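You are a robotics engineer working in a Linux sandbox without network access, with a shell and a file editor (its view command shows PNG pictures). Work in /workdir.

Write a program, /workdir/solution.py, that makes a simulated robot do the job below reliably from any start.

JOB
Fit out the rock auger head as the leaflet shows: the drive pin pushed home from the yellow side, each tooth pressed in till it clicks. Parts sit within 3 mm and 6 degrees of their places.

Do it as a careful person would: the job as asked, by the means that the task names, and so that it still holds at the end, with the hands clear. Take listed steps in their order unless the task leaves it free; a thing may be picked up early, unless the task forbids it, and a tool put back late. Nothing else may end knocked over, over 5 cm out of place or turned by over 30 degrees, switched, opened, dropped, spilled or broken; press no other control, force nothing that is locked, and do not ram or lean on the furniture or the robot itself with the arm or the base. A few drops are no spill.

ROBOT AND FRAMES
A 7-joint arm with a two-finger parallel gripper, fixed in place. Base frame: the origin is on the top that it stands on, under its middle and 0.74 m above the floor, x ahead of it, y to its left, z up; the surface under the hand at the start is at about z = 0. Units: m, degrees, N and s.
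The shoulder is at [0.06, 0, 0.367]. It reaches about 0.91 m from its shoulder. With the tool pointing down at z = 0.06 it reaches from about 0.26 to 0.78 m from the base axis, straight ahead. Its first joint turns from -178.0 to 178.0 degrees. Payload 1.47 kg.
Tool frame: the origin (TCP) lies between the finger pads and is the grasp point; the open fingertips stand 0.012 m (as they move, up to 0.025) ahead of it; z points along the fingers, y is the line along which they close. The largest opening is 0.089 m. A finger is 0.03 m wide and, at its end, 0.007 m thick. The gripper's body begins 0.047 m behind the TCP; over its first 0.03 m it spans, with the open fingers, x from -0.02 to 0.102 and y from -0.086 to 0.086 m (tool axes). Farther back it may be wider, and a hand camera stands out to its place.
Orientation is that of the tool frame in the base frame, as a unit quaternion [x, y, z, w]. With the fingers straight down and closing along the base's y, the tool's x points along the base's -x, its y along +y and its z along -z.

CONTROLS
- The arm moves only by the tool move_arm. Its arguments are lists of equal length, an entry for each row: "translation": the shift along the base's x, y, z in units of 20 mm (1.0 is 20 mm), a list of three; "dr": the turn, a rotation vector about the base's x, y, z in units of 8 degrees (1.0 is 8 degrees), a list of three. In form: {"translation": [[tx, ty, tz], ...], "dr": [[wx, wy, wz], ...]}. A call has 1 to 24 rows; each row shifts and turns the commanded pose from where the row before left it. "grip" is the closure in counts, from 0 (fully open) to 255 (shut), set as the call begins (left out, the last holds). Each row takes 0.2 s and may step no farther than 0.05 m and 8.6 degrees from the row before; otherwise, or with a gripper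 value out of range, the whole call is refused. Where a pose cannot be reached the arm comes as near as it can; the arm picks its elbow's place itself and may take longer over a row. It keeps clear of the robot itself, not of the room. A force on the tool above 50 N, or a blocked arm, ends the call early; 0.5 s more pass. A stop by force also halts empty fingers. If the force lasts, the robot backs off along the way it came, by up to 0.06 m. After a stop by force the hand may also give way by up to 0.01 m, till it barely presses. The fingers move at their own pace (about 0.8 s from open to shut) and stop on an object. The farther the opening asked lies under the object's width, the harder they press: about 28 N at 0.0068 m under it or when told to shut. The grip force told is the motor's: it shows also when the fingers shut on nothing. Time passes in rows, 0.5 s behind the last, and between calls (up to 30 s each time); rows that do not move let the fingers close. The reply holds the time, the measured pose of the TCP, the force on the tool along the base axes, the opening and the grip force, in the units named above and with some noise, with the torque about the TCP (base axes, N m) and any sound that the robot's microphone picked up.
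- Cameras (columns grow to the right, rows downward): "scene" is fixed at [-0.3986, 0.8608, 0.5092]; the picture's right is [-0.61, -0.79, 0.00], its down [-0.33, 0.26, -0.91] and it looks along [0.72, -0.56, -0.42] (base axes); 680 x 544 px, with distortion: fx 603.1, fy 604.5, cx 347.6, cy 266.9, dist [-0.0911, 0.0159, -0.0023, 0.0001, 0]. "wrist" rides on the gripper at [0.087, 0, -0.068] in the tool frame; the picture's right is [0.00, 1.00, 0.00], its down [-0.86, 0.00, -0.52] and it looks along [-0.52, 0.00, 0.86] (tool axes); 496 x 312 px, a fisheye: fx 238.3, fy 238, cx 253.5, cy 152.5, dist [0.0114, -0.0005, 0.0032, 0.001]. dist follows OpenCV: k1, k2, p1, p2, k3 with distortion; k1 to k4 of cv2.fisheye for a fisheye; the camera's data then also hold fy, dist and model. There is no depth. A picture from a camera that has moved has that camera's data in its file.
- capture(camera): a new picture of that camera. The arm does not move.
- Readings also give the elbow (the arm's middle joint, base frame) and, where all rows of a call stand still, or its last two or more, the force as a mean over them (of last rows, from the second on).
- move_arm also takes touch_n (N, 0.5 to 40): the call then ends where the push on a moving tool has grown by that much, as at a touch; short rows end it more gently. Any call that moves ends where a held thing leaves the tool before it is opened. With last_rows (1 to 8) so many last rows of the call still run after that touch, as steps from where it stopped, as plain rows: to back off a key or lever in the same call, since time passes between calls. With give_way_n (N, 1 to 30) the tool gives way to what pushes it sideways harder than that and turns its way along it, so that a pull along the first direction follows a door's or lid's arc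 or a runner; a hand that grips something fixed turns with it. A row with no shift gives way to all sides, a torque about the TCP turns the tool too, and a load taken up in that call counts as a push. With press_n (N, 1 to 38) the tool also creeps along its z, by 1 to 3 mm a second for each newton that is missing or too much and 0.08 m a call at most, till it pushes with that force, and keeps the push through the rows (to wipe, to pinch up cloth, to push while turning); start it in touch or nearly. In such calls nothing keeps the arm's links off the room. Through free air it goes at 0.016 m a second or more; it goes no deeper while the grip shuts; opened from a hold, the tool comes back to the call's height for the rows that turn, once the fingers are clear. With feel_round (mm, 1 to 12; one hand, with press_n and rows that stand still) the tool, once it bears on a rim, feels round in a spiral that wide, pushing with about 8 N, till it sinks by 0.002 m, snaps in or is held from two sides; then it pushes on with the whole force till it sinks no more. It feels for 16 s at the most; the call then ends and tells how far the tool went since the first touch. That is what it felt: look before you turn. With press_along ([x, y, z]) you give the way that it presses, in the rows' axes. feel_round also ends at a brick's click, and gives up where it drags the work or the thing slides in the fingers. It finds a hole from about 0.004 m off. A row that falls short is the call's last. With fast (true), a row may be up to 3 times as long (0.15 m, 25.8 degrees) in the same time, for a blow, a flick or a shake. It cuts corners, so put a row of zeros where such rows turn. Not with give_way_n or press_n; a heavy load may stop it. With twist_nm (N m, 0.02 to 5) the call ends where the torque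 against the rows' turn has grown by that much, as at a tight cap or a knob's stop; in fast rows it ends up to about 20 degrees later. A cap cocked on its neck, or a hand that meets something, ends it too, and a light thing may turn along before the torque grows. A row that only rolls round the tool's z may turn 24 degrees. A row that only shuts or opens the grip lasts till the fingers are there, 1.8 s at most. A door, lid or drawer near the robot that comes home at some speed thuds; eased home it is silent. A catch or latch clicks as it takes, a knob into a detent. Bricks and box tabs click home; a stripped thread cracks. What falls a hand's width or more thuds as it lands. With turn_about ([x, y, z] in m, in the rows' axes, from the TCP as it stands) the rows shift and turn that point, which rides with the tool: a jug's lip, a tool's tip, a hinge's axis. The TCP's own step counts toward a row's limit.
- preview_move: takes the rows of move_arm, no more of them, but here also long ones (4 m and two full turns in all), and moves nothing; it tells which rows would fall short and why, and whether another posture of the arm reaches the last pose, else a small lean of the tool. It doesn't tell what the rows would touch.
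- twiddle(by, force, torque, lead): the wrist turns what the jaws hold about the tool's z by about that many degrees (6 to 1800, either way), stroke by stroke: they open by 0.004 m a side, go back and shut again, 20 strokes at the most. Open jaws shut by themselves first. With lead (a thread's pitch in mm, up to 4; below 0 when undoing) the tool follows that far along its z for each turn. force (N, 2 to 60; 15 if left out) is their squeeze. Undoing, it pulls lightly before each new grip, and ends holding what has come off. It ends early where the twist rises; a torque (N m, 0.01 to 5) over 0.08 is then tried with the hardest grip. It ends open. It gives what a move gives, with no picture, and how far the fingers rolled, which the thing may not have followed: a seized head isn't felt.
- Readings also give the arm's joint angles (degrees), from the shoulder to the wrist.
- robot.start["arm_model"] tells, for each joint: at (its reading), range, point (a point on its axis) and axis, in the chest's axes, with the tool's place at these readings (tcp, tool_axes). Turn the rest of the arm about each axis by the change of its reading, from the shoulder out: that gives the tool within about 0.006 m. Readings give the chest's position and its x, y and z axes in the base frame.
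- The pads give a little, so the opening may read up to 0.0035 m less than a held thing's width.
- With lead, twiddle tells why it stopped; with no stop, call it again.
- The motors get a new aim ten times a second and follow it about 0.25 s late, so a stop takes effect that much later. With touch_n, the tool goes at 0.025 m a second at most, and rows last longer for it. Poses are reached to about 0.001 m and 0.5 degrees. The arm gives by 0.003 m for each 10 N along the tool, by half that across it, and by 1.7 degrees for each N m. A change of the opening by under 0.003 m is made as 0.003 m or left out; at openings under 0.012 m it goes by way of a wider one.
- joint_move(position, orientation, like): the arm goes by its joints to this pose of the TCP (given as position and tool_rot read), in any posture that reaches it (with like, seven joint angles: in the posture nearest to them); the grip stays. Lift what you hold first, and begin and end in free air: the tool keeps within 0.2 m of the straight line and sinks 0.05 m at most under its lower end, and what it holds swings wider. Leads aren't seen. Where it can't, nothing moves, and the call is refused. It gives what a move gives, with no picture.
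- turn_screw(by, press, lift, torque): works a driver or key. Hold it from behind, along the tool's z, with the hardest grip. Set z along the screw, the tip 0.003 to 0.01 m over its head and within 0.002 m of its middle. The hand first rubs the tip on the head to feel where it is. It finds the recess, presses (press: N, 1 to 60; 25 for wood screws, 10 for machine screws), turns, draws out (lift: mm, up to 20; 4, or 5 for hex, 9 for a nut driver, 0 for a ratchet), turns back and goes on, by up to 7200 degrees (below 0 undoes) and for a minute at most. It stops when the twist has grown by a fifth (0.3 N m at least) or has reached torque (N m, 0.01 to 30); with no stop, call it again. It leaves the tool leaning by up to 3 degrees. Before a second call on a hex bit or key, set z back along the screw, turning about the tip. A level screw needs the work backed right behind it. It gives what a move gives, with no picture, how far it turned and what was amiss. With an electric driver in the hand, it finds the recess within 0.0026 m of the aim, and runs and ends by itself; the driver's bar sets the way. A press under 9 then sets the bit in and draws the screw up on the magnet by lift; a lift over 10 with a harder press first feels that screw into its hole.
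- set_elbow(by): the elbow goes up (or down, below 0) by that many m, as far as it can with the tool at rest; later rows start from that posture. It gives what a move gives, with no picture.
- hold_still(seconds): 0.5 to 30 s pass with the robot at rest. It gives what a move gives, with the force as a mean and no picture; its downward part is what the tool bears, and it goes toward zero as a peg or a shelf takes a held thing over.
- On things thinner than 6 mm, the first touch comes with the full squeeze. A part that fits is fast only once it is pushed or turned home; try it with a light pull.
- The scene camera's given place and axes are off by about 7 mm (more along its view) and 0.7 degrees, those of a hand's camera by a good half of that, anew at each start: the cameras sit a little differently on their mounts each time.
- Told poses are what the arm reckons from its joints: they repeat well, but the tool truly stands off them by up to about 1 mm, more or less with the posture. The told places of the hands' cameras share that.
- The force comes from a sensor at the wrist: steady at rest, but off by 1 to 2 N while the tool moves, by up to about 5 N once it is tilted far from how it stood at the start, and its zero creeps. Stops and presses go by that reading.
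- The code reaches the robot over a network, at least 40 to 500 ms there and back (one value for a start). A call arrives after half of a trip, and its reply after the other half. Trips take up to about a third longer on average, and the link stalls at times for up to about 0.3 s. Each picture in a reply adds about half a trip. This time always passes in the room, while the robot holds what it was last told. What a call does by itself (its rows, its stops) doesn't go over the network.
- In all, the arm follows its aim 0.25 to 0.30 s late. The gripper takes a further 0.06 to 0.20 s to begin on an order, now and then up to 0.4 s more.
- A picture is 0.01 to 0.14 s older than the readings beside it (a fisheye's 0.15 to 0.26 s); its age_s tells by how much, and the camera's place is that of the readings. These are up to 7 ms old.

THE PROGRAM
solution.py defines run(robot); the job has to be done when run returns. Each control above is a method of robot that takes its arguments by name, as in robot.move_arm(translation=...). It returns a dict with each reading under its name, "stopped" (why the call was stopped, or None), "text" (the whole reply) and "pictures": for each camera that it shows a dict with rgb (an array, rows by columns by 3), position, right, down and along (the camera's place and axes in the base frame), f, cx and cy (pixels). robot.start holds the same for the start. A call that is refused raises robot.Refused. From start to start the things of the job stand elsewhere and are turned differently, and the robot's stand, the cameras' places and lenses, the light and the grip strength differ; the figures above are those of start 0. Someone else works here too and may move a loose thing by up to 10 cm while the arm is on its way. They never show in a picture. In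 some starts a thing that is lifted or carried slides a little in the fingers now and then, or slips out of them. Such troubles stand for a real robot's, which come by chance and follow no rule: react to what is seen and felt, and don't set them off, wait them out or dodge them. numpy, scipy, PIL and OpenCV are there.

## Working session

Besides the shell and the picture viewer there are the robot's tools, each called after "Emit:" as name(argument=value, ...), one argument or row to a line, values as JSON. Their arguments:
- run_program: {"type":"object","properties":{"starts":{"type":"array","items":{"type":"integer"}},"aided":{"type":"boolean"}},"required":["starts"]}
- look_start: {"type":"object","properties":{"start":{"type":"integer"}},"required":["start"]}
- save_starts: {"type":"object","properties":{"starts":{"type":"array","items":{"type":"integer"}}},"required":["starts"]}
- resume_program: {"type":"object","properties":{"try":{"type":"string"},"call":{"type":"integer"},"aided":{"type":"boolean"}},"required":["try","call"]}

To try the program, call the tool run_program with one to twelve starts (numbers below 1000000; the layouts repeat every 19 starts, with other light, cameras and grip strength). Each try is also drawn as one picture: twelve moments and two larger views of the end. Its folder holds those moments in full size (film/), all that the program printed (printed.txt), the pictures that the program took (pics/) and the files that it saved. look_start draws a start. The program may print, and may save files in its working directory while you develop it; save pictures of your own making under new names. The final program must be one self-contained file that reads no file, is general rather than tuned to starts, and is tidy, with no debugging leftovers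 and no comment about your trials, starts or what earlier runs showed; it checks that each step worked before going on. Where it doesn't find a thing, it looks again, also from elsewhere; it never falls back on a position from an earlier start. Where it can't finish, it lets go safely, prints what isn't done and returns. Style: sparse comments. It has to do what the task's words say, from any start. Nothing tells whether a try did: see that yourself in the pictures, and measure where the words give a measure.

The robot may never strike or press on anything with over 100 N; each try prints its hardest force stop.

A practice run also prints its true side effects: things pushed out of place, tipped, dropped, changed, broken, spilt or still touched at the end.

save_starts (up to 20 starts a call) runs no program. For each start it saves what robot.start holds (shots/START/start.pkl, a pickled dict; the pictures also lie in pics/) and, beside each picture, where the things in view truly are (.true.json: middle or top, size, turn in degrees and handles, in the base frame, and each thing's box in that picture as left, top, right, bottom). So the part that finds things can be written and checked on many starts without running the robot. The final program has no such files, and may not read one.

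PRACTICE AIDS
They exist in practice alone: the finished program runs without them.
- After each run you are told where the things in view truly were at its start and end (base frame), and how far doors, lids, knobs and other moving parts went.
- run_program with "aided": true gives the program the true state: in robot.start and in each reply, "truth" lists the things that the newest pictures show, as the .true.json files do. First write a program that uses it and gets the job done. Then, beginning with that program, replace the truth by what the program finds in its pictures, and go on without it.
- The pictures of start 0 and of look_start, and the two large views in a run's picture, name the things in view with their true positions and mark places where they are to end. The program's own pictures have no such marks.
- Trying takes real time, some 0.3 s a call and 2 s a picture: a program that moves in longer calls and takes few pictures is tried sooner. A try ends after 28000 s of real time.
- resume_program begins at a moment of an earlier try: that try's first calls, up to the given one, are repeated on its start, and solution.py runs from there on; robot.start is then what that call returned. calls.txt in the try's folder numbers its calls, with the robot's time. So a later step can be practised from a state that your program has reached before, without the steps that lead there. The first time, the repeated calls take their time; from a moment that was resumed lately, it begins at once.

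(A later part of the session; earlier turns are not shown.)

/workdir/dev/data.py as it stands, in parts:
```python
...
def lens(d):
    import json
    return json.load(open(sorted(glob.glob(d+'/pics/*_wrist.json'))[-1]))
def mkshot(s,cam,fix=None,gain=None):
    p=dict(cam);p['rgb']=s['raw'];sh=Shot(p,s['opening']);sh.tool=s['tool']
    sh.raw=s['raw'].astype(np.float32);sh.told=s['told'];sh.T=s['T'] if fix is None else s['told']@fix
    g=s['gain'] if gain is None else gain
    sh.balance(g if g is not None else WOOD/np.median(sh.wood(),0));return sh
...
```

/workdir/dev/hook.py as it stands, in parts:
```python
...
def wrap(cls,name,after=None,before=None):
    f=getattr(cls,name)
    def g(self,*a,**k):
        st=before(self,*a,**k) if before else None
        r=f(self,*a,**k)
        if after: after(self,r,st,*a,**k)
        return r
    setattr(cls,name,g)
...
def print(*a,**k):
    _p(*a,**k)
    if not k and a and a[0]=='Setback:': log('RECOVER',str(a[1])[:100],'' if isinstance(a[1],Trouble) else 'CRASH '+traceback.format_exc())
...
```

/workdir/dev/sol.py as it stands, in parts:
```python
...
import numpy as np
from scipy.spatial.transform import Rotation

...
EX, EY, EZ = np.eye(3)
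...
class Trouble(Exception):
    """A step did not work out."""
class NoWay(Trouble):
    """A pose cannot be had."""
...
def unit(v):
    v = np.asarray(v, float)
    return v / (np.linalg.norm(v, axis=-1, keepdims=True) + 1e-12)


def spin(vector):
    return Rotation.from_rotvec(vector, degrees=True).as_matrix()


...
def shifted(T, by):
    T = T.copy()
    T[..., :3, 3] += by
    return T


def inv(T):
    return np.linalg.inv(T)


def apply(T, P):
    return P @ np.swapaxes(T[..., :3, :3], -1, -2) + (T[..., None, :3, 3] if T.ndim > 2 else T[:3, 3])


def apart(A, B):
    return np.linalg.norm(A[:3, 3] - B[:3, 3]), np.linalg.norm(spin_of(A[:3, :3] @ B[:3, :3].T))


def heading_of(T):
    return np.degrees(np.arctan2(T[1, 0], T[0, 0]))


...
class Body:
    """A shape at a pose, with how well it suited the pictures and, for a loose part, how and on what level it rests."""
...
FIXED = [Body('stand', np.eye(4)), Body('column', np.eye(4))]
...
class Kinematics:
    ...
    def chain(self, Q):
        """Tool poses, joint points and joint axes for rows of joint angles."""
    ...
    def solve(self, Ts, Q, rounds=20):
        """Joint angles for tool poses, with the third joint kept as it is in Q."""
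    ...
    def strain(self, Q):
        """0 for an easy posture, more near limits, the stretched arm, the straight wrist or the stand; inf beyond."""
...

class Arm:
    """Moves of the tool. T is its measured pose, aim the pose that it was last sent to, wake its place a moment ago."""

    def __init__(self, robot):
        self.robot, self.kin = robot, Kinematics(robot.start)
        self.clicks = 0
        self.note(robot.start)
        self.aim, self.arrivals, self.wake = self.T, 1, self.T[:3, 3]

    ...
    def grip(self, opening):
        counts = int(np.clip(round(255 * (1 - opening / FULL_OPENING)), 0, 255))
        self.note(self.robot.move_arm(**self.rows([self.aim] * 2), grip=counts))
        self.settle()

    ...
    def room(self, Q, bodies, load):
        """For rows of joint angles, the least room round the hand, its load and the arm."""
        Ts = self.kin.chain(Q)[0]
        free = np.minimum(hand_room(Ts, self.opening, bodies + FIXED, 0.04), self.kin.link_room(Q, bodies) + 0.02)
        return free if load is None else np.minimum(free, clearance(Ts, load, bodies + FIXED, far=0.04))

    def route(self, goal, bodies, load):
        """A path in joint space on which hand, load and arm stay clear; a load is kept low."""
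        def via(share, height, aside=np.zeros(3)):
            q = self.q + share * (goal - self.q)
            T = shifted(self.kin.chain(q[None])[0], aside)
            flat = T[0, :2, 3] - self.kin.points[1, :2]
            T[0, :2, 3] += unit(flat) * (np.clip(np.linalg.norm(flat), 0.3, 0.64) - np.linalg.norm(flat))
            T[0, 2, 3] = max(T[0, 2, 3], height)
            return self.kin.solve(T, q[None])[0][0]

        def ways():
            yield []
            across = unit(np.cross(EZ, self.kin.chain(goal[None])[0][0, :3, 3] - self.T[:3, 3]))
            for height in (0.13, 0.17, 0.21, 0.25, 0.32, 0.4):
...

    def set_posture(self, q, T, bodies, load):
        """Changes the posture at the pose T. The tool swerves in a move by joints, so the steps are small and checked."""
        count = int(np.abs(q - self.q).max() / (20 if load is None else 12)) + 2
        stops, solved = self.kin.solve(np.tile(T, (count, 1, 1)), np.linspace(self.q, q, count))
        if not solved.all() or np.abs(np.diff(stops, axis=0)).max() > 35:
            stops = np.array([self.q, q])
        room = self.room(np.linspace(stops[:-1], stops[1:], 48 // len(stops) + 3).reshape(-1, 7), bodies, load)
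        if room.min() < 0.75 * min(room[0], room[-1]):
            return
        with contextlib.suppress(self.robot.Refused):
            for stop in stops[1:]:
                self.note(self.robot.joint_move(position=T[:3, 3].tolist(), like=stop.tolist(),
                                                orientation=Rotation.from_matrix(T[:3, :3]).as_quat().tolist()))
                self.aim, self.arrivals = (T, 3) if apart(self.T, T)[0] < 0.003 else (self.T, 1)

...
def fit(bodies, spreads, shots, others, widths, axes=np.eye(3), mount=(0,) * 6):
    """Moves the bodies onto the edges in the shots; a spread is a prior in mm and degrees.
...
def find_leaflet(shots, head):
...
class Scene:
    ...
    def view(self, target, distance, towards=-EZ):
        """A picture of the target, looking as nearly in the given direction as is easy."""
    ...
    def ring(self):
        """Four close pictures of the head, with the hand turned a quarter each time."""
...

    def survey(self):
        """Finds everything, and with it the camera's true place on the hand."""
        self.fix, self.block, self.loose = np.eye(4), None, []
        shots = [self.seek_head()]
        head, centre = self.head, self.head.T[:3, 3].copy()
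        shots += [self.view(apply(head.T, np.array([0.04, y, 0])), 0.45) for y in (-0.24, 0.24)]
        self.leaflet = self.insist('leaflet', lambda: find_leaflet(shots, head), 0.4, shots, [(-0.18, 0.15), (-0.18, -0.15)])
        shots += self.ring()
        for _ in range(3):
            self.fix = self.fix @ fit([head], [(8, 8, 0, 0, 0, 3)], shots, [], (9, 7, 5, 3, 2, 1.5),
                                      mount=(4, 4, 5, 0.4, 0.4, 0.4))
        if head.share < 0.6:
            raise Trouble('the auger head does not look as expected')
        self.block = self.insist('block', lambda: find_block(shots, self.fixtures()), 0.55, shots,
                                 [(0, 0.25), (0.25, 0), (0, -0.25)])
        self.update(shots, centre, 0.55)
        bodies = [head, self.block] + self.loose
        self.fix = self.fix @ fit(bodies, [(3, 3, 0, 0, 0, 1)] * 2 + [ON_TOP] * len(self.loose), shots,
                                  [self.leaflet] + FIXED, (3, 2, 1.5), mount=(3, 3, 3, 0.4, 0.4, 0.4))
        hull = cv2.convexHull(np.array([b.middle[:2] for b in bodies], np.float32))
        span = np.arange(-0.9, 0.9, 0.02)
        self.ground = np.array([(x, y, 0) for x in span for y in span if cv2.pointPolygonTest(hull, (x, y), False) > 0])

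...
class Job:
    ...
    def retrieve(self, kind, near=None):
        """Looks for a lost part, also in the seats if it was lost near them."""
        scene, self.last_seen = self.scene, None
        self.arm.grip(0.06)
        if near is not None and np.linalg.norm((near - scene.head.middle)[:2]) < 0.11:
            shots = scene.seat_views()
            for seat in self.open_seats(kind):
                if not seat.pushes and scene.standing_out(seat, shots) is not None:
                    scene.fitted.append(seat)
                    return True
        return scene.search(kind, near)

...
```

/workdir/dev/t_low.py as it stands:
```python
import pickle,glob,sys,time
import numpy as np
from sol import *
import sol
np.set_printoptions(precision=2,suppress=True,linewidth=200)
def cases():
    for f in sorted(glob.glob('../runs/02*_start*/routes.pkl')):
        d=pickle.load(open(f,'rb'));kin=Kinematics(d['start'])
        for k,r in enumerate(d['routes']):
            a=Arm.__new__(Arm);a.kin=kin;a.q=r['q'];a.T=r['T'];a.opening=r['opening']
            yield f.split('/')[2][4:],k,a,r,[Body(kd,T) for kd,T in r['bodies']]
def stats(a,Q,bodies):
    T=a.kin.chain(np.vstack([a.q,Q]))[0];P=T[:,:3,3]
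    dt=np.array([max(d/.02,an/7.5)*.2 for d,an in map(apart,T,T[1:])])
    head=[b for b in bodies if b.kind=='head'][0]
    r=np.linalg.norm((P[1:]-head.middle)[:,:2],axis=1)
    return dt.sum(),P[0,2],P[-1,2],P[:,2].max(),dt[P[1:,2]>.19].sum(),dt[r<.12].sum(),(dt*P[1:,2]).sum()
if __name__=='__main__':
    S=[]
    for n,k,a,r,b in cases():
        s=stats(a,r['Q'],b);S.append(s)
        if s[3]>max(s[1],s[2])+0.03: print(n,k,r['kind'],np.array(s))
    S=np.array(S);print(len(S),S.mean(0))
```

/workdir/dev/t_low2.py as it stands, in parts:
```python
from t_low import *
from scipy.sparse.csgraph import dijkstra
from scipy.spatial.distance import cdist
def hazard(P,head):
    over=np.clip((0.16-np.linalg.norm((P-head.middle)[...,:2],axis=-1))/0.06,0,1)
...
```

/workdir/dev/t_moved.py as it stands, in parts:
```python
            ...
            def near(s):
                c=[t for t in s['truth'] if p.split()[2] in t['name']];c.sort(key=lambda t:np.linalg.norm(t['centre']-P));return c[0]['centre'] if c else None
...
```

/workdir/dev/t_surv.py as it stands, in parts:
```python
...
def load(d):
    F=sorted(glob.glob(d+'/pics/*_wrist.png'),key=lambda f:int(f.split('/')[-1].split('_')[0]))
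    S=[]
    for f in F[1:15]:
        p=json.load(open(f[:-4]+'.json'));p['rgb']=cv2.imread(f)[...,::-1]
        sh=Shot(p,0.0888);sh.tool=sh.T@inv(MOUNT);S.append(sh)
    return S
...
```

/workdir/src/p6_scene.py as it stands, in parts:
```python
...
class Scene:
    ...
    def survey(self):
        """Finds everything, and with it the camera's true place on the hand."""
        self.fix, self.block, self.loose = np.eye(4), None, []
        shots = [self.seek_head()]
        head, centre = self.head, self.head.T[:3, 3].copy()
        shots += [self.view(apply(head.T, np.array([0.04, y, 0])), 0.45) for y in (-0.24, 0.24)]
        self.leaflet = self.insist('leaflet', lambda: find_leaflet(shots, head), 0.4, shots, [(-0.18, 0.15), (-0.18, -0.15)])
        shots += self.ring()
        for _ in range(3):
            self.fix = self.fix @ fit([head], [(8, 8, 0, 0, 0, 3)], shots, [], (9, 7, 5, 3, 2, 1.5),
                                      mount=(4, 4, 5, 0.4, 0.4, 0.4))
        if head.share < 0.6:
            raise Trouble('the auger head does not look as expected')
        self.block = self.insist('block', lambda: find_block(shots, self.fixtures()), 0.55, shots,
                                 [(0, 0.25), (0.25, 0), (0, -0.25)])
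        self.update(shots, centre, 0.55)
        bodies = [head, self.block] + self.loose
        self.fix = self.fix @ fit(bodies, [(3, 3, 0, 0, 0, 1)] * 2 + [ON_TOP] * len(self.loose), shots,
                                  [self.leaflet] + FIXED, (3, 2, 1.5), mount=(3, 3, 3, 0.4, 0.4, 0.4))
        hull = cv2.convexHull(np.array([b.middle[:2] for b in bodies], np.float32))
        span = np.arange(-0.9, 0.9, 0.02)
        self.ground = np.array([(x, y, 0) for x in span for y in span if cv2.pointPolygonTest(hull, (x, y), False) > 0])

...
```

```bash
cd /workdir; cp -r src tmp/src_v5; python3 - <<'E'
import re
p='src/p3_arm.py';s=open(p).read()
a=s.index("    def route(self, goal, bodies, load):");b=s.index("    def set_posture(")
s=s[:a]+'''    def route(self, goal, bodies, load):
        ways = Ways(self, goal, bodies, load)
        low = None if load is None else ways.low(next(b for b in bodies if b.kind == 'head'))
        return ways.over() if low is None else low

'''+s[b:]
a=s.index("class Arm:")
s=s[:a]+'''class Ways:
    """Paths in joint space from where the arm is to a goal, on which hand, load and arm stay clear."""

    def __init__(self, arm, goal, bodies, load):
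        self.kin, self.ends = arm.kin, np.array([arm.q, goal])
        self.room = functools.partial(arm.room, bodies=bodies, load=load)
        self.places, self.end_room = self.kin.chain(self.ends)[0][:, :3, 3], self.room(self.ends)

    @staticmethod
    def through(stops):
        return np.vstack([np.linspace(a, b, int(max(np.abs(b - a) / [2, 2, 2, 2.5, 5, 4, 8])) + 2)[1:]
                          for a, b in zip(stops, stops[1:])])

    def wanted(self, Q):
        """The room to keep; it tapers to what there is at the ends."""
        P = self.kin.chain(Q)[0][:, :3, 3]
        return np.minimum((self.end_room - 0.001 + 0.2 * cdist(P, self.places)).min(1), 0.025)

    def via(self, share, height, aside=np.zeros(3)):
        q = self.ends[0] + share * (self.ends[1] - self.ends[0])
        T = shifted(self.kin.chain(q[None])[0], aside)
        flat = T[0, :2, 3] - self.kin.points[1, :2]
        T[0, :2, 3] += unit(flat) * (np.clip(np.linalg.norm(flat), 0.3, 0.64) - np.linalg.norm(flat))
        T[0, 2, 3] = max(T[0, 2, 3], height)
        return self.kin.solve(T, q[None])[0][0]

    def arcs(self):
        yield []
        for height in (0.13, 0.17, 0.21, 0.25, 0.32, 0.4):
            for shares in ([0.7], [0.4], [0.4, 1], [0, 0.6], [0, 1]):
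                yield [self.via(share, height) for share in shares]
        for aside in (spin(EZ * a) @ [0.05, 0, 0.02] for a in range(0, 360, 60)):
            yield [self.via(0, 0, aside), self.via(0, 0.3, aside), self.via(1, 0.3)]
            yield [self.via(0, 0.3), self.via(1, 0.3, aside), self.via(1, 0, aside)]

    def over(self):
        """The lowest arc with enough room, else the roomiest."""
        least, best = min(self.end_room.min() - 0.001, 0.004), (-1, None)
        for arc in self.arcs():
            Q = self.through([self.ends[0], *arc, self.ends[1]])
            if (arc and np.isinf(self.kin.strain(np.array(arc))).any()) or self.room(Q[::-6]).min() < least:
                continue
            free = self.room(Q)
            spare = (free - self.wanted(Q)).min()
            if spare >= 0:
                return Q
            if free.min() > least and spare > best[0]:
                best = (spare, Q)
        if best[1] is None:
            raise NoWay('no clear way')
        return best[1]

    def web(self, count=300):
        """The two ends and clear postures strewn between them."""
        dice = np.random.default_rng(0)
        Q = self.ends[0] + dice.uniform(-0.2, 1.2, (count, 1)).clip(0, 1) * (self.ends[1] - self.ends[0])
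        Ts = self.kin.chain(Q)[0]
        Ts[:, :2, 3] += dice.normal(0, 0.08, (count, 2))
        Ts[:, 2, 3] = dice.uniform(0.12, 0.26, count)
        Q, solved = self.kin.solve(Ts, Q)
        return np.vstack([self.ends, Q[solved & np.isfinite(self.kin.strain(Q)) & (self.room(Q) > self.wanted(Q))]])

    def low(self, head):
        """The way through the web that keeps a load low and, as far as it can, from over the head."""
        def risk(P):
            over = np.clip((0.16 - np.linalg.norm((P - head.middle)[..., :2], axis=-1)) / 0.06, 0, 1)
            return (0.3 + (P[..., 2] / 0.1 - 0.4) ** 2) * (1 + over)

        Q = self.web()
        Ts = self.kin.chain(Q)[0]
        P, R = Ts[:, :3, 3], Ts[:, :3, :3].reshape(-1, 9)
        shift, turn = cdist(P, P), np.degrees(np.arccos(((R @ R.T - 1) / 2).clip(-1, 1)))
        cost = 0.5 + np.maximum(shift / 0.1, turn / 37) * (risk(P)[:, None] + 4 * risk((P[:, None] + P) / 2) + risk(P)) / 6
        cost[(shift > 0.16) | (cdist(Q, Q, 'chebyshev') > 100)] = np.inf

        @functools.lru_cache(None)
        def clear(i, j):
            leg = self.through(Q[[i, j]])
            return (self.room(leg) >= self.wanted(leg)).all()

        for _ in range(150):
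            before, path = dijkstra(cost, indices=0, return_predecessors=True)[1], [1]
            while path[-1] > 0:
                path.append(before[path[-1]])
            if path[-1] < 0:
                break
            barred = next((leg for leg in zip(path[1:], path) if not clear(*leg)), None)
            if barred is None:
                return self.through(Q[path[::-1]])
            cost[barred] = np.inf


'''+s[a:]
open(p,'w').write(s)
p='src/p1_geometry.py';s=open(p).read()
s=s.replace("from scipy.spatial.transform import Rotation","from scipy.sparse.csgraph import dijkstra\nfrom scipy.spatial.distance import cdist\nfrom scipy.spatial.transform import Rotation")
open(p,'w').write(s)
p='src/p6_scene.py';s=open(p).read()
old=s[s.index("        shots += [self.view(apply(head.T, np.array([0.04, y, 0])), 0.45)"):s.index("        shots += self.ring()")]
s=s.replace(old,"        self.locate_leaflet(shots)\n")
s=s.replace("    def survey(self):",'''    def locate_leaflet(self, shots):
        head = self.head
'''+old+"\n    def survey(self):")
open(p,'w').write(s)
p='src/p8_job.py';s=open(p).read()
s=s.replace('''        """Looks for a lost part, also in the seats if it was lost near them."""
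        scene, self.last_seen = self.scene, None
        self.arm.grip(0.06)
''','''        """Looks for a lost part, also in the seats if it was lost near them. Its fall may have moved the leaflet."""
        scene, self.last_seen = self.scene, None
        self.arm.grip(0.06)
        if near is not None and near[2] > 0.13:
            with contextlib.suppress(Trouble):
                scene.locate_leaflet([])
''')
open(p,'w').write(s)
E
cd dev; ./build.sh; python3 -m pyflakes sol.py; awk 'length>125' sol.py
cat > t_low3.py <<'E'
from t_low import *
def hazard(P,head):
    over=np.clip((0.16-np.linalg.norm((P-head.middle)[...,:2],axis=-1))/0.06,0,1)
    return (0.3+(P[...,2]/0.1-0.4)**2)*(1+over)
def one(c):
    n,k,a,r,b=c
    t=time.process_time();Q=a.route(r['goal'],b,r['load']);t=time.process_time()-t
    T=a.kin.chain(np.vstack([a.q,Q]))[0];d=unit(np.diff(T[:,:3,3],axis=0))
    corner=np.degrees(np.arccos(np.sum(d[1:]*d[:-1],1).clip(-1,1))).max() if len(d)>1 else 0
    return list(stats(a,Q,b))+[t,corner,np.max(a.kin.strain(Q)),T[:,2,3].min()]
if __name__=='__main__':
    import multiprocessing as mp
    with mp.Pool(2) as p: R=np.array(p.map(one,list(cases())))
    print(R.mean(0));print(R.max(0));print(R.min(0));print(np.sort(R[:,9])[-10:],np.sort(R[:,8])[-10:])
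E
export OMP_NUM_THREADS=1 OPENBLAS_NUM_THREADS=1; python3 t_low3.py; cat data.py | head -40
```

```text
[ 4.71  0.12  0.18  0.19  0.76  0.68  0.73  0.92 82.99   inf  0.11]
[ 14.35   0.14   0.21   0.46  12.43   3.67   4.86   5.74 168.31    inf   0.14]
[1.16 0.1  0.11 0.11 0.   0.   0.13 0.34 1.8  0.   0.07]
[1.6  1.65  inf  inf  inf  inf  inf  inf  inf  inf] [144.63 144.75 145.22 147.18 148.38 149.87 152.09 158.65 161.3  168.31]
import sys,pickle,glob,numpy as np,cv2
sys.path.insert(0,'/workdir/dev')
import geo
from sol import *
np.set_printoptions(precision=2,suppress=True,linewidth=200)
def rundir(L,pre=('006','007','008')):
    return [d for p in pre for d in glob.glob(f'/workdir/runs/{p}_start{L}')][0]
def lens(d):
    import json
    return json.load(open(sorted(glob.glob(d+'/pics/*_wrist.json'))[-1]))
def mkshot(s,cam,fix=None,gain=None):
    p=dict(cam);p['rgb']=s['raw'];sh=Shot(p,s['opening']);sh.tool=s['tool']
    sh.raw=s['raw'].astype(np.float32);sh.told=s['told'];sh.T=s['T'] if fix is None else s['told']@fix
    g=s['gain'] if gain is None else gain
    sh.balance(g if g is not None else WOOD/np.median(sh.wood(),0));return sh
def survey(L):
    d=rundir(L);log=pickle.load(open(d+'/log.pkl','rb'));cam=lens(d)
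    g=log['shots'][-1]['gain']
    return [mkshot(s,cam,log['fix'],g) for s in log['shots']],Body('head',log['head'])
KIND={'wear sleeve':'sleeve','wear collar':'collar','pilot point':'pilot','drive pin':'pin','bullet tooth':'tooth','leaflet':'leaflet'}
def truths(L):
    return [(KIND.get(t['name'],t['name']),np.array(t['centre']),t) for t in geo.truth(L)]
def u8(sh): return np.clip(sh.rgb,0,255).astype(np.uint8)
def draw(im,sh,body,col=(0,255,0),k=1,off=(0,0)):
    for p in body.shape.lofts:
        lo,hi=p.rings
        segs=[(r[i-1],r[i]) for r in (lo,hi) for i in range(len(lo))]+([] if p.round else list(zip(lo,hi)))
        for a,b in segs:
            uv=(sh.project(apply(body.T,np.linspace(a,b,2 if p.round else 8)))-off+.5)*k-.5
            cv2.polylines(im,[(uv*16).astype(np.int32)],False,col,1,cv2.LINE_AA,shift=4)
    return im
python3.13: No module named pyflakes
```

```bash
cd /workdir/dev; cat > t_low4.py <<'E'
from t_low import *
def one(c):
    n,k,a,r,b=c
    w=Ways(a,r['goal'],b,r['load']);Q=w.low(b[0])
    if Q is None: return (n,k,'NONE',len(w.web()),w.end_room,np.round(a.q),np.round(r['goal']))
    s=a.kin.strain(Q)
    if np.isinf(s).any(): return (n,k,'inf',np.flatnonzero(np.isinf(s)),len(s),np.round(a.q),np.round(Q[np.isinf(s)][0]),np.round(r['goal']),'old inf',np.isinf(a.kin.strain(r['Q'])).sum())
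if __name__=='__main__':
    import multiprocessing as mp
    with mp.Pool(2) as p:
        for r in p.map(one,list(cases())):
            if r: print(*r)
E
export OMP_NUM_THREADS=1 OPENBLAS_NUM_THREADS=1; python3 t_low4.py
cat > t_leaf.py <<'E'
from data import *
for d in sorted(glob.glob('/workdir/runs/021_*')):
    log=pickle.load(open(d+'/log.pkl','rb'));cam=lens(d);g=log['shots'][-1]['gain']
    shots=[mkshot(s,cam,log['fix'],g) for s in log['shots'][:3]];head=Body('head',log['head'])
    old=[T for k,T in log['shots'][-1]['bodies'] if k=='leaflet'][0]
    sc,l=find_leaflet(shots[1:],head)
    print(d[-4:],'%.2f'%sc,'%.1fmm %.1fdeg'%(apart(l.T,old)[0]*1e3,apart(l.T,old)[1]))
E
python3 t_leaf.py
```

```text
start2002 8 inf [ 9 10 11] 37 [-40.  22.  32. 171.  15. -45. -16.] [-37.   4.  18. 166.  -6.  -5. -40.] [-35.  -3.   0. 148. -61.  44. -53.] old inf 4
start2003 12 NONE 187 [0.02 0.04] [ 122.  -11. -124.  169.   12.  -15.    0.] [ 37.  46.   0.  87. -23.  51. 110.]
start2004 9 inf [0 1 2] 68 [109.  44. -11. 101. -40.  65. 141.] [108.  42. -10. 103. -39.  64. 134.] [ 49.  -5.   0. 148. -38.  36. -76.] old inf 3
start2004 11 inf [6 7 8] 36 [ 90.  26. -16. 151. -14. -30.  14.] [ 85.  29. -13. 134.  -8.  -3.  19.] [48. 35.  0. 90. 18. 88. 25.] old inf 3
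start2005 1 inf [20 21 22 23 24 25] 56 [ 13. -19. -33. 171. -35.  41. -23.] [  2. -30. -27. 171. -29.  49.  -6.] [-33.  -8.   0. 149.  24.  38.  83.] old inf 0
start2006 1 inf [ 0  1  2  3  4 25 26 27 28] 65 [ 18.   3. -34. 159. 142.   6.  34.] [ 19.   1. -34. 159. 141.   4.  36.] [-27.  16.   0. 119.  23.  58.  49.] old inf 7
start2008 15 inf [19 20 21] 67 [ 30.  40.  14. 157.   5. -64. -10.] [ 46.  32.   8. 126.  13.  -5.  31.] [66. 38.  0. 87. 28. 57. 78.] old inf 3
start2010 13 inf [0 1 2] 49 [-30.  44.  53. 141. -38.   3. -42.] [-28.  43.  52. 141. -34.   4. -42.] [15. 43.  0. 78. 25. 89. 36.] old inf 7
2001 0.86 4.5mm 0.0deg
2002 0.78 4.9mm 0.0deg
2003 0.68 5.3mm 0.7deg
2004 0.82 1.4mm 0.0deg
2005 0.87 1.4mm 0.1deg
2006 0.82 2.6mm 0.1deg
2007 0.73 2.5mm 0.0deg
2008 0.65 2.9mm 0.4deg
2009 0.79 6.9mm 0.6deg
2010 0.71 7.3mm 0.2deg
```

```bash
cd /workdir/dev; cat > t_leaf.py <<'E'
from data import *
A=[]
for d in sorted(glob.glob('/workdir/runs/021_*')+glob.glob('/workdir/runs/020_*')):
    log=pickle.load(open(d+'/log.pkl','rb'));cam=lens(d);g=log['shots'][-1]['gain']
    shots=[mkshot(s,cam,log['fix'],g) for s in log['shots'][:7]];head=Body('head',log['head'])
    old=[T for k,T in log['shots'][-1]['bodies'] if k=='leaflet'][0]
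    tr=[t for s in log['shots'][:7] for t in s['truth'] or [] if t['name']=='leaflet'][0]
    sc,l=find_leaflet(shots[1:3],head)
    l2=Body('leaflet',old);fit([l2],[(8,8,0,0,0,2)],shots,[head]+FIXED,(6,4,2))
    c=np.array(tr['centre'])
    row=[np.r_[apply(inv(T),c)[:2]*1e3,(heading_of(T)-tr['turn']+90)%180-90 if 'turn' in tr else 0] for T in (old,l.T,l2.T)]
    print(d[-4:],*row);A.append(row)
print(tr);A=np.array(A);print(A.mean(0),A.std(0))
E
python3 t_leaf.py
```

```text
1014 [-94.17  -2.44   0.  ] [-94.7    2.73   0.  ] [-95.75   1.53   0.  ]
1015 [-103.47   -8.04    0.  ] [-95.35   2.05   0.  ] [-95.25   0.84   0.  ]
1020 [-90.38  -0.7    0.  ] [-95.44   0.88   0.  ] [-96.96  -0.38   0.  ]
art2 [-90.63   2.22   0.  ] [-92.81  -0.48   0.  ] [-93.02  -1.08   0.  ]
2001 [-92.83   3.05   0.  ] [-94.9   -0.98   0.  ] [-93.97   3.14   0.  ]
2002 [-93.11  -2.68   0.  ] [-94.31   2.01   0.  ] [-95.97   0.06   0.  ]
2003 [-88.64  -1.51   0.  ] [-92.88   0.55   0.  ] [-93.09  -2.42   0.  ]
2004 [-94.86   1.45   0.  ] [-96.28   1.48   0.  ] [-95.68   1.28   0.  ]
2005 [-94.66  -1.81   0.  ] [-95.12  -0.37   0.  ] [-94.64   1.25   0.  ]
2006 [-94.9    1.94   0.  ] [-93.34  -0.19   0.  ] [-93.73  -0.22   0.  ]
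2007 [-93.24   2.82   0.  ] [-93.95   0.46   0.  ] [-93.8    0.42   0.  ]
2008 [-97.23  -0.41   0.  ] [-95.23   0.99   0.  ] [-99.02   0.29   0.  ]
2009 [-98.32   5.51   0.  ] [-94.3   -1.14   0.  ] [-94.32   1.95   0.  ]
2010 [-100.67    0.62    0.  ] [-93.41  -0.08   0.  ] [-93.74  -0.18   0.  ]
{'name': 'leaflet', 'centre': [0.773, 0.031, 0.133], 'size': [0.42, 0.193, 0.265], 'yaw': -135.0, 'tilt': 0, 'foot_top_z': [0.0, 0.265]}
[[-94.79   0.     0.  ]
 [-94.43   0.56   0.  ]
 [-94.92   0.46   0.  ]] [[3.89 3.19 0.  ]
 [1.01 1.15 0.  ]
 [1.6  1.32 0.  ]]
```

```bash
cd /workdir; python3 - <<'E'
p='src/p6_scene.py';s=open(p).read()
s=s.replace("""            raise Trouble('the auger head does not look as expected')
""","""            raise Trouble('the auger head does not look as expected')
        fit([self.leaflet], [(8, 8, 0, 0, 0, 2)], shots, [head] + FIXED, (6, 4, 2))
""")
open(p,'w').write(s)
E
sed -n '/^def fit(/,/^def [a-z_]*(.*):$/p' src/p4_vision.py | head -70; cd dev; cat >> hook.py <<'E'
wrap(Scene,'locate_leaflet',lambda self,r,T,shots: log('   LEAFLET %.1fmm %.1fdeg'%(apart(T,self.leaflet.T)[0]*1e3,apart(T,self.leaflet.T)[1])),lambda self,shots:self.leaflet.T)
wrap(Ways,'low',lambda self,r,st,head: log('   low way','NONE' if r is None else 'zmax %.2f n %d'%(self.kin.chain(r)[0][:,2,3].max(),len(r))))
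E
./mk.sh
```

```text
def fit(bodies, spreads, shots, others, widths, axes=np.eye(3), mount=(0,) * 6):
    """Moves the bodies onto the edges in the shots; a spread is a prior in mm and degrees.

    Each body is told the share and count of its edge points that agree. With mount, a prior
    for the error of the camera's place, that error is fitted too and returned.
    """
    spread = np.array(list(spreads) + [mount], float)
    x, free = np.zeros(spread.shape), spread.ravel() > 0
    starts, cameras = [(b.T, b.middle) for b in bodies], [shot.T for shot in shots]

    def misses(k, edges, camera, x):
        return edges.misses(nudged(*starts[k], axes, x[k]), camera @ pose(x[-1, :3] * MM, spin(x[-1, 3:])))

    for body in bodies:
        body.share, body.count = 0.0, 0
    for width in widths:
        sets = [(k, (head_edges if b.kind == 'head' else part_edges)(b, shot, others + bodies[:k] + bodies[k + 1:]), camera)
                for k, b in enumerate(bodies) for shot, camera in zip(shots, cameras)]
        sets = [s for s in sets if len(s[1].P) > 3]
        if not sets:
            break
        r, J = [], []
        for k, edges, camera in sets:
            edges.measure(width)
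            r.append(misses(k, edges, camera, x))
            J.append(np.zeros((len(edges.P), x.size)))
            for i in np.r_[6 * k:6 * k + 6, x.size - 6:x.size]:
                if free[i]:
                    J[-1][:, i] = (misses(k, edges, camera, x + 1e-2 * np.eye(x.size)[i].reshape(x.shape)) - r[-1]) / 1e-2
        r, J, weight = np.concatenate(r), np.vstack(J)[:, free], np.concatenate([s[1].weight for s in sets])
        step, prior = np.zeros(free.sum()), 1 / spread.ravel()[free] ** 2
        for scale in np.geomspace(width, max(0.2 * width, 0.5), 8):
            w = weight / (1 + ((r + J @ step) / scale) ** 2) ** 1.5
            step = -np.linalg.solve(J.T @ (J * w[:, None]) + np.diag(prior), J.T @ (w * r) + prior * x.ravel()[free])
        x.ravel()[free] += step
        good, owner = (np.abs(r + J @ step) < 1) & (weight > 0.2), np.concatenate([np.full(len(s[1].P), s[0]) for s in sets])
        for k, body in enumerate(bodies):
            body.T, body.count = nudged(*starts[k], axes, x[k]), int(good[owner == k].sum())
            body.share = body.count / max((owner == k).sum(), 1)
        for shot, camera in zip(shots, cameras):
            shot.T = camera @ pose(x[-1, :3] * MM, spin(x[-1, 3:]))
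    return pose(x[-1, :3] * MM, spin(x[-1, 3:]))


def level_map(shots, others, colours, z, low, cells, cell, bias=0.5):
```

Emit:
run_program(
  starts=[2,2010,2007,2008,1015,1020,16,17,0,1],
  aided=true,
)

```text
start 2: the program ran to its end; ended at 725 s after 427 calls; force stops 0; side effects: none; picture: runs/022_start2/film.png
truly, at the start (base frame, m): wear sleeve middle [0.274, 0.344, 0.019], turned 158.0 degrees; wear sleeve middle [0.298, 0.189, 0.019], turned -157.0 degrees; wear sleeve middle [0.235, 0.154, 0.019], turned -108.0 degrees; wear sleeve middle [0.167, 0.445, 0.019], turned 39.0 degrees; wear collar middle [0.434, 0.184, 0.005], turned 76.0 degrees; pilot point middle [0.504, 0.459, 0.043], turned 154.0 degrees; drive pin middle [0.544, 0.286, 0.007], turned -38.0 degrees; bullet tooth middle [0.621, 0.197, 0.014], turned -49.0 degrees; bullet tooth middle [0.58, 0.468, 0.014], turned 12.0 degrees; bullet tooth middle [0.636, 0.419, 0.014], turned -132.0 degrees; bullet tooth middle [0.803, 0.219, 0.014], turned -60.0 degrees; leaflet middle [0.412, 0.644, 0.133], turned 4.0 degrees
truly, at the end (base frame, m): wear sleeve middle [0.454, 0.389, 0.111], turned -47.0 degrees; wear sleeve middle [0.346, 0.332, 0.111], turned -99.0 degrees; wear sleeve middle [0.316, 0.383, 0.111], turned -100.0 degrees; wear sleeve middle [0.484, 0.338, 0.111], turned 156.0 degrees; wear collar middle [0.4, 0.36, 0.097], turned 146.0 degrees; pilot point middle [0.399, 0.361, 0.145], turned 0.0 degrees; drive pin middle [0.4, 0.352, 0.122], turned 0.0 degrees; bullet tooth middle [0.487, 0.347, 0.138], turned -45.0 degrees; bullet tooth middle [0.349, 0.322, 0.138], turned -61.0 degrees; bullet tooth middle [0.451, 0.398, 0.138],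 turned -102.0 degrees; bullet tooth middle [0.312, 0.373, 0.138], turned 9.0 degrees; leaflet middle [0.412, 0.644, 0.133], turned 4.0 degrees
Setback: a move was cut short: stopped in row 4: the held thing left the tool; the commanded pose is now the measured one
Setback: a move was cut short: stopped in row 5: the held thing left the tool; the commanded pose is now the measured one
The auger head is fitted out.

start 2010: the program ran to its end; ended at 705 s after 383 calls; force stops 0; side effects: none; picture: runs/022_start2010/film.png
truly, at the start (base frame, m): wear sleeve middle [0.552, 0.444, 0.019], turned 42.0 degrees; wear sleeve middle [0.429, 0.4, 0.019], turned 140.0 degrees; wear sleeve middle [0.665, 0.137, 0.019], turned 72.0 degrees; wear sleeve middle [0.529, 0.334, 0.019], turned 128.0 degrees; wear collar middle [0.679, 0.319, 0.005], turned 116.0 degrees; pilot point middle [0.286, 0.104, 0.043], turned 81.0 degrees; drive pin middle [0.355, 0.198, 0.007], turned -155.0 degrees; bullet tooth middle [0.487, -0.097, 0.014], turned -71.0 degrees; bullet tooth middle [0.469, 0.028, 0.014], turned -21.0 degrees; bullet tooth middle [0.347, 0.31, 0.014], turned 44.0 degrees; bullet tooth middle [0.455, 0.282, 0.014], turned 26.0 degrees
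truly, at the end (base frame, m): wear sleeve middle [0.555, 0.228, 0.111], turned 27.0 degrees; wear sleeve middle [0.462, 0.127, 0.111], turned 51.0 degrees; wear sleeve middle [0.519, 0.112, 0.111], turned 24.0 degrees; wear sleeve middle [0.613, 0.213, 0.111], turned -69.0 degrees; wear collar middle [0.538, 0.17, 0.097], turned 63.0 degrees; pilot point middle [0.538, 0.169, 0.145], turned 45.0 degrees; drive pin middle [0.532, 0.175, 0.122], turned -125.0 degrees; bullet tooth middle [0.608, 0.222, 0.138], turned -106.0 degrees; bullet tooth middle [0.466, 0.117, 0.138], turned 70.0 degrees; bullet tooth middle [0.529, 0.107, 0.138], turned -166.0 degrees; bullet tooth middle [0.546, 0.233, 0.138], turned -11.0 degrees; leaflet middle [0.773, 0.031, 0.133], turned -135.0 degrees
Setback: the wear collar sits askew in the fingers
Setback: the wear collar has slid in the fingers
Setback: a move was cut short: stopped in row 11: the held thing left the tool; the commanded pose is now the measured one
Setback: a move was cut short: stopped in row 10: the held thing left the tool; the commanded pose is now the measured one
The auger head is fitted out.

start 2007: the program ran to its end; ended at 804 s after 378 calls; force stops 0; side effects: none; picture: runs/022_start2007/film.png
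truly, at the start (base frame, m): wear sleeve middle [0.509, -0.245, 0.019], turned 140.0 degrees; wear sleeve middle [0.618, 0.072, 0.019], turned -44.0 degrees; wear sleeve middle [0.64, -0.256, 0.019], turned -67.0 degrees; wear sleeve middle [0.778, -0.015, 0.019], turned -144.0 degrees; wear collar middle [0.645, -0.14, 0.005], turned 137.0 degrees; pilot point middle [0.302, -0.175, 0.043], turned 51.0 degrees; drive pin middle [0.459, 0.097, 0.007], turned 155.0 degrees; bullet tooth middle [0.258, 0.191, 0.014], turned -31.0 degrees; bullet tooth middle [0.557, 0.029, 0.014], turned 28.0 degrees; bullet tooth middle [0.369, 0.03, 0.013], turned -57.0 degrees; bullet tooth middle [0.381, 0.177, 0.014], turned 129.0 degrees; leaflet middle [0.27, -0.344, 0.133], turned 137.0 degrees
truly, at the end (base frame, m): wear sleeve middle [0.394, -0.095, 0.111], turned -118.0 degrees; wear sleeve middle [0.511, -0.131, 0.111], turned 115.0 degrees; wear sleeve middle [0.496, -0.188, 0.111], turned -66.0 degrees; wear sleeve middle [0.41, -0.038, 0.111], turned 31.0 degrees; wear collar middle [0.453, -0.113, 0.097], turned 101.0 degrees; pilot point middle [0.452, -0.114, 0.145], turned -45.0 degrees; drive pin middle [0.458, -0.107, 0.122], turned 135.0 degrees; bullet tooth middle [0.515, -0.122, 0.138], turned -136.0 degrees; bullet tooth middle [0.505, -0.184, 0.138], turned -124.0 degrees; bullet tooth middle [0.4, -0.042, 0.138], turned -41.0 degrees; bullet tooth middle [0.39, -0.104, 0.138], turned 102.0 degrees; leaflet middle [0.27, -0.344, 0.133], turned 137.0 degrees
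Setback: the wear sleeve was missed
Setback: the tooth sits askew in the fingers
Setback: the tooth has slid in the fingers
Setback: a move was cut short: stopped in row 7: the held thing left the tool; the commanded pose is now the measured one
The auger head is fitted out.

start 2008: the program ran to its end; ended at 877 s after 522 calls; force stops 0; side effects: none; picture: runs/022_start2008/film.png
truly, at the start (base frame, m): wear sleeve middle [0.044, 0.327, 0.019], turned 19.0 degrees; wear sleeve middle [0.211, 0.329, 0.019], turned 144.0 degrees; wear sleeve middle [0.207, 0.416, 0.019], turned 35.0 degrees; wear sleeve middle [0.101, 0.374, 0.019], turned 86.0 degrees; wear collar middle [0.353, 0.193, 0.005], turned -169.0 degrees; pilot point middle [0.279, 0.759, 0.043], turned -41.0 degrees; drive pin middle [0.447, 0.498, 0.007], turned 54.0 degrees; bullet tooth middle [0.332, 0.425, 0.014], turned 145.0 degrees; bullet tooth middle [0.362, 0.632, 0.014], turned -127.0 degrees; bullet tooth middle [0.519, 0.479, 0.014], turned -135.0 degrees; bullet tooth middle [0.575, 0.584, 0.014], turned 105.0 degrees; leaflet middle [0.04, 0.644, 0.133], turned 42.0 degrees
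truly, at the end (base frame, m): wear sleeve middle [0.222, 0.479, 0.111], turned 92.0 degrees; wear sleeve middle [0.315, 0.58, 0.112], turned -66.0 degrees; wear sleeve middle [0.258, 0.595, 0.111], turned 95.0 degrees; wear sleeve middle [0.165, 0.494, 0.111], turned -171.0 degrees; wear collar middle [0.241, 0.538, 0.097], turned -4.0 degrees; pilot point middle [0.24, 0.538, 0.145], turned -135.0 degrees; drive pin middle [0.246, 0.532, 0.122], turned 44.0 degrees; bullet tooth middle [0.232, 0.475, 0.138], turned 53.0 degrees; bullet tooth middle [0.249, 0.6, 0.138], turned -43.0 degrees; bullet tooth middle [0.169, 0.485, 0.138], turned 149.0 degrees; bullet tooth middle [0.312, 0.59, 0.138], turned -55.0 degrees; leaflet middle [0.04, 0.644, 0.133], turned 42.0 degrees
Setback: the drive pin was missed
Setback: a move was cut short: stopped in row 5: the held thing left the tool; the commanded pose is now the measured one
Setback: a move was cut short: stopped in row 24: the held thing left the tool; the commanded pose is now the measured one
Setback: a move was cut short: stopped in row 21: the held thing left the tool; the commanded pose is now the measured one
Setback: a move was cut short: stopped in row 14: the held thing left the tool; the commanded pose is now the measured one
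Setback: a move was cut short: stopped in row 3: the held thing left the tool; the commanded pose is now the measured one
The auger head is fitted out.

start 1015: the program ran to its end; ended at 958 s after 460 calls; force stops 0; side effects: none; picture: runs/022_start1015/film.png
truly, at the start (base frame, m): wear sleeve middle [0.727, 0.328, 0.019], turned 71.0 degrees; wear sleeve middle [0.692, 0.256, 0.019], turned 4.0 degrees; wear sleeve middle [0.691, 0.17, 0.019], turned 39.0 degrees; wear sleeve middle [0.575, 0.348, 0.019], turned 143.0 degrees; wear collar middle [0.599, 0.267, 0.005], turned 56.0 degrees; pilot point middle [0.461, 0.265, 0.043], turned -136.0 degrees; drive pin middle [0.335, 0.187, 0.007], turned -129.0 degrees; bullet tooth middle [0.363, 0.046, 0.013], turned 58.0 degrees; bullet tooth middle [0.398, 0.015, 0.013], turned 88.0 degrees; bullet tooth middle [0.385, 0.201, 0.014], turned -122.0 degrees; bullet tooth middle [0.292, 0.083, 0.014], turned -97.0 degrees
truly, at the end (base frame, m): wear sleeve middle [0.519, 0.041, 0.111], turned 5.0 degrees; wear sleeve middle [0.462, 0.056, 0.111], turned -76.0 degrees; wear sleeve middle [0.613, 0.142, 0.111], turned 130.0 degrees; wear sleeve middle [0.555, 0.157, 0.111], turned 89.0 degrees; wear collar middle [0.537, 0.098, 0.097], turned -69.0 degrees; pilot point middle [0.538, 0.099, 0.145], turned -135.0 degrees; drive pin middle [0.532, 0.105, 0.122], turned -135.0 degrees; bullet tooth middle [0.546, 0.162, 0.138], turned -16.0 degrees; bullet tooth middle [0.529, 0.036, 0.138], turned -123.0 degrees; bullet tooth middle [0.608, 0.152, 0.138], turned -105.0 degrees; bullet tooth middle [0.466, 0.046, 0.138], turned 75.0 degrees; leaflet middle [0.805, -0.021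, 0.133], turned -135.0 degrees
Setback: a move was cut short: stopped in row 10: the held thing left the tool; the commanded pose is now the measured one
Setback: a move was cut short: stopped in row 4: the held thing left the tool; the commanded pose is now the measured one
Setback: a move was cut short: stopped in row 21: the held thing left the tool; the commanded pose is now the measured one
The auger head is fitted out.

start 1020: the program ran to its end; ended at 848 s after 472 calls; force stops 1, the hardest at 50 N; side effects: none; picture: runs/022_start1020/film.png
truly, at the start (base frame, m): wear sleeve middle [0.044, 0.327, 0.019], turned 19.0 degrees; wear sleeve middle [0.211, 0.329, 0.019], turned 144.0 degrees; wear sleeve middle [0.207, 0.416, 0.019], turned 35.0 degrees; wear sleeve middle [0.101, 0.374, 0.019], turned 86.0 degrees; wear collar middle [0.353, 0.193, 0.005], turned -169.0 degrees; pilot point middle [0.279, 0.759, 0.043], turned -41.0 degrees; drive pin middle [0.447, 0.498, 0.007], turned 54.0 degrees; bullet tooth middle [0.332, 0.425, 0.014], turned 145.0 degrees; bullet tooth middle [0.362, 0.632, 0.014], turned -127.0 degrees; bullet tooth middle [0.519, 0.479, 0.014], turned -135.0 degrees; bullet tooth middle [0.575, 0.584, 0.014], turned 105.0 degrees; leaflet middle [0.04, 0.644, 0.133], turned 42.0 degrees
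truly, at the end (base frame, m): wear sleeve middle [0.316, 0.58, 0.111], turned -107.0 degrees; wear sleeve middle [0.165, 0.495, 0.111], turned 117.0 degrees; wear sleeve middle [0.222, 0.479, 0.111], turned -73.0 degrees; wear sleeve middle [0.258, 0.595, 0.111], turned 119.0 degrees; wear collar middle [0.24, 0.538, 0.097], turned -44.0 degrees; pilot point middle [0.24, 0.537, 0.145], turned -135.0 degrees; drive pin middle [0.246, 0.531, 0.122], turned 44.0 degrees; bullet tooth middle [0.232, 0.475, 0.138], turned -130.0 degrees; bullet tooth middle [0.249, 0.6, 0.138], turned -39.0 degrees; bullet tooth middle [0.311, 0.59, 0.138], turned -29.0 degrees; bullet tooth middle [0.169, 0.485, 0.138], turned 125.0 degrees; leaflet middle [0.04, 0.644, 0.133], turned 42.0 degrees
Setback: a move was cut short: stopped in row 7: the held thing left the tool; the commanded pose is now the measured one
Setback: a move was cut short: stopped in row 8: the held thing left the tool; the commanded pose is now the measured one
The auger head is fitted out.

start 16: the program ran to its end; ended at 865 s after 407 calls; force stops 0; side effects: none; picture: runs/022_start16/film.png
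truly, at the start (base frame, m): wear sleeve middle [0.785, 0.15, 0.019], turned 15.0 degrees; wear sleeve middle [0.305, 0.143, 0.019], turned 178.0 degrees; wear sleeve middle [0.724, 0.171, 0.019], turned 59.0 degrees; wear sleeve middle [0.624, 0.246, 0.019], turned -148.0 degrees; wear collar middle [0.683, 0.346, 0.005], turned 107.0 degrees; pilot point middle [0.405, 0.376, 0.043], turned -158.0 degrees; drive pin middle [0.328, 0.362, 0.007], turned 177.0 degrees; bullet tooth middle [0.323, 0.263, 0.014], turned 155.0 degrees; bullet tooth middle [0.283, 0.263, 0.013], turned 7.0 degrees; bullet tooth middle [0.146, 0.352, 0.014], turned 23.0 degrees; bullet tooth middle [0.297, 0.092, 0.014], turned 50.0 degrees; leaflet middle [0.436, -0.077, 0.133], turned 169.0 degrees
truly, at the end (base frame, m): wear sleeve middle [0.396, 0.162, 0.111], turned -100.0 degrees; wear sleeve middle [0.367, 0.213, 0.111], turned 76.0 degrees; wear sleeve middle [0.504, 0.218, 0.111], turned 114.0 degrees; wear sleeve middle [0.533, 0.167, 0.111], turned -21.0 degrees; wear collar middle [0.45, 0.189, 0.097], turned 160.0 degrees; pilot point middle [0.45, 0.189, 0.145], turned 180.0 degrees; drive pin middle [0.45, 0.198, 0.122], turned 180.0 degrees; bullet tooth middle [0.363, 0.203, 0.138], turned 53.0 degrees; bullet tooth middle [0.501, 0.228, 0.138], turned -37.0 degrees; bullet tooth middle [0.538, 0.177, 0.138], turned -79.0 degrees; bullet tooth middle [0.399, 0.152, 0.138], turned 102.0 degrees; leaflet middle [0.436, -0.077, 0.133], turned 169.0 degrees
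Setback: a move was cut short: stopped in row 9: the held thing left the tool; the commanded pose is now the measured one
Setback: a move was cut short: stopped in row 2: the held thing left the tool; the commanded pose is now the measured one
Setback: a move was cut short: stopped in row 4: the held thing left the tool; the commanded pose is now the measured one
The auger head is fitted out.

start 17: the program ran to its end; ended at 956 s after 433 calls; force stops 0; side effects: none; picture: runs/022_start17/film.png
truly, at the start (base frame, m): wear sleeve middle [0.131, 0.403, 0.019], turned 153.0 degrees; wear sleeve middle [0.442, 0.111, 0.019], turned 64.0 degrees; wear sleeve middle [0.172, 0.13, 0.019], turned -169.0 degrees; wear sleeve middle [0.282, 0.067, 0.019], turned -25.0 degrees; wear collar middle [0.248, 0.393, 0.005], turned -117.0 degrees; pilot point middle [0.627, 0.169, 0.043], turned 110.0 degrees; drive pin middle [0.571, 0.142, 0.007], turned -8.0 degrees; bullet tooth middle [0.817, 0.278, 0.014], turned -137.0 degrees; bullet tooth middle [0.728, 0.18, 0.014], turned 110.0 degrees; bullet tooth middle [0.519, 0.146, 0.014], turned -10.0 degrees; bullet tooth middle [0.585, 0.382, 0.014], turned 79.0 degrees
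truly, at the end (base frame, m): wear sleeve middle [0.534, 0.288, 0.111], turned -19.0 degrees; wear sleeve middle [0.396, 0.282, 0.111], turned -19.0 degrees; wear sleeve middle [0.366, 0.333, 0.111], turned -100.0 degrees; wear sleeve middle [0.504, 0.338, 0.111], turned -141.0 degrees; wear collar middle [0.45, 0.31, 0.097], turned -107.0 degrees; pilot point middle [0.45, 0.311, 0.145], turned 0.0 degrees; drive pin middle [0.45, 0.302, 0.122], turned 0.0 degrees; bullet tooth middle [0.537, 0.297, 0.138], turned -67.0 degrees; bullet tooth middle [0.399, 0.272, 0.138], turned 148.0 degrees; bullet tooth middle [0.501, 0.348, 0.138], turned -39.0 degrees; bullet tooth middle [0.362, 0.323, 0.138], turned 8.0 degrees; leaflet middle [0.539, 0.554, 0.133], turned 8.0 degrees
Setback: a move was cut short: stopped in row 4: the held thing left the tool; the commanded pose is now the measured one
The auger head is fitted out.

start 0: the program ran to its end; ended at 687 s after 379 calls; force stops 0; side effects: none; picture: runs/022_start0/film.png
truly, at the start (base frame, m): wear sleeve middle [0.159, 0.555, 0.019], turned 27.0 degrees; wear sleeve middle [0.233, 0.683, 0.019], turned 161.0 degrees; wear sleeve middle [0.427, 0.619, 0.019], turned -117.0 degrees; wear sleeve middle [0.345, 0.678, 0.019], turned -144.0 degrees; wear collar middle [0.156, 0.406, 0.005], turned -79.0 degrees; pilot point middle [0.239, 0.458, 0.043], turned -66.0 degrees; drive pin middle [0.182, 0.285, 0.007], turned -84.0 degrees; bullet tooth middle [0.341, 0.073, 0.013], turned 46.0 degrees; bullet tooth middle [0.449, 0.267, 0.014], turned -167.0 degrees; bullet tooth middle [0.381, 0.243, 0.013], turned 63.0 degrees; bullet tooth middle [0.202, 0.193, 0.014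], turned -67.0 degrees; leaflet middle [0.63, 0.363, 0.133], turned -83.0 degrees
truly, at the end (base frame, m): wear sleeve middle [0.383, 0.484, 0.111], turned 166.0 degrees; wear sleeve middle [0.337, 0.316, 0.111], turned 115.0 degrees; wear sleeve middle [0.332, 0.454, 0.111], turned 41.0 degrees; wear sleeve middle [0.388, 0.346, 0.111], turned -168.0 degrees; wear collar middle [0.361, 0.4, 0.097], turned -99.0 degrees; pilot point middle [0.36, 0.4, 0.145], turned -90.0 degrees; drive pin middle [0.352, 0.4, 0.122], turned -90.0 degrees; bullet tooth middle [0.347, 0.313, 0.138], turned 121.0 degrees; bullet tooth middle [0.373, 0.487, 0.138], turned 13.0 degrees; bullet tooth middle [0.398, 0.349, 0.138], turned -59.0 degrees; bullet tooth middle [0.322, 0.451, 0.138], turned 2.0 degrees; leaflet middle [0.63, 0.363, 0.133], turned -83.0 degrees
Setback: the drive pin was missed
The auger head is fitted out.

start 1: the program ran to its end; ended at 727 s after 399 calls; force stops 0; side effects: none; picture: runs/022_start1/film.png
truly, at the start (base frame, m): wear sleeve middle [0.446, -0.239, 0.019], turned -95.0 degrees; wear sleeve middle [0.31, -0.135, 0.019], turned -126.0 degrees; wear sleeve middle [0.76, -0.302, 0.019], turned -31.0 degrees; wear sleeve middle [0.6, -0.37, 0.019], turned 175.0 degrees; wear collar middle [0.635, -0.275, 0.005], turned 104.0 degrees; pilot point middle [0.459, -0.171, 0.043], turned 123.0 degrees; drive pin middle [0.228, -0.243, 0.007], turned 142.0 degrees; bullet tooth middle [0.085, -0.19, 0.014], turned -4.0 degrees; bullet tooth middle [0.205, -0.125, 0.014], turned -121.0 degrees; bullet tooth middle [0.546, -0.366, 0.014], turned -12.0 degrees; bullet tooth middle [0.349, -0.22, 0.014],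 turned 93.0 degrees; leaflet middle [0.353, -0.649, 0.133], turned 176.0 degrees
truly, at the end (base frame, m): wear sleeve middle [0.316, -0.337, 0.111], turned 84.0 degrees; wear sleeve middle [0.454, -0.332, 0.111], turned -143.0 degrees; wear sleeve middle [0.346, -0.388, 0.111], turned -115.0 degrees; wear sleeve middle [0.483, -0.383, 0.111], turned 35.0 degrees; wear collar middle [0.401, -0.36, 0.097], turned -67.0 degrees; pilot point middle [0.4, -0.361, 0.145], turned -180.0 degrees; drive pin middle [0.399, -0.352, 0.122], turned -180.0 degrees; bullet tooth middle [0.312, -0.347, 0.138], turned 50.0 degrees; bullet tooth middle [0.451, -0.322, 0.138], turned -106.0 degrees; bullet tooth middle [0.349, -0.398, 0.138], turned 138.0 degrees; bullet tooth middle [0.487, -0.373, 0.138], turned -104.0 degrees; leaflet middle [0.353, -0.649, 0.133], turned 176.0 degrees
The auger head is fitted out.
```

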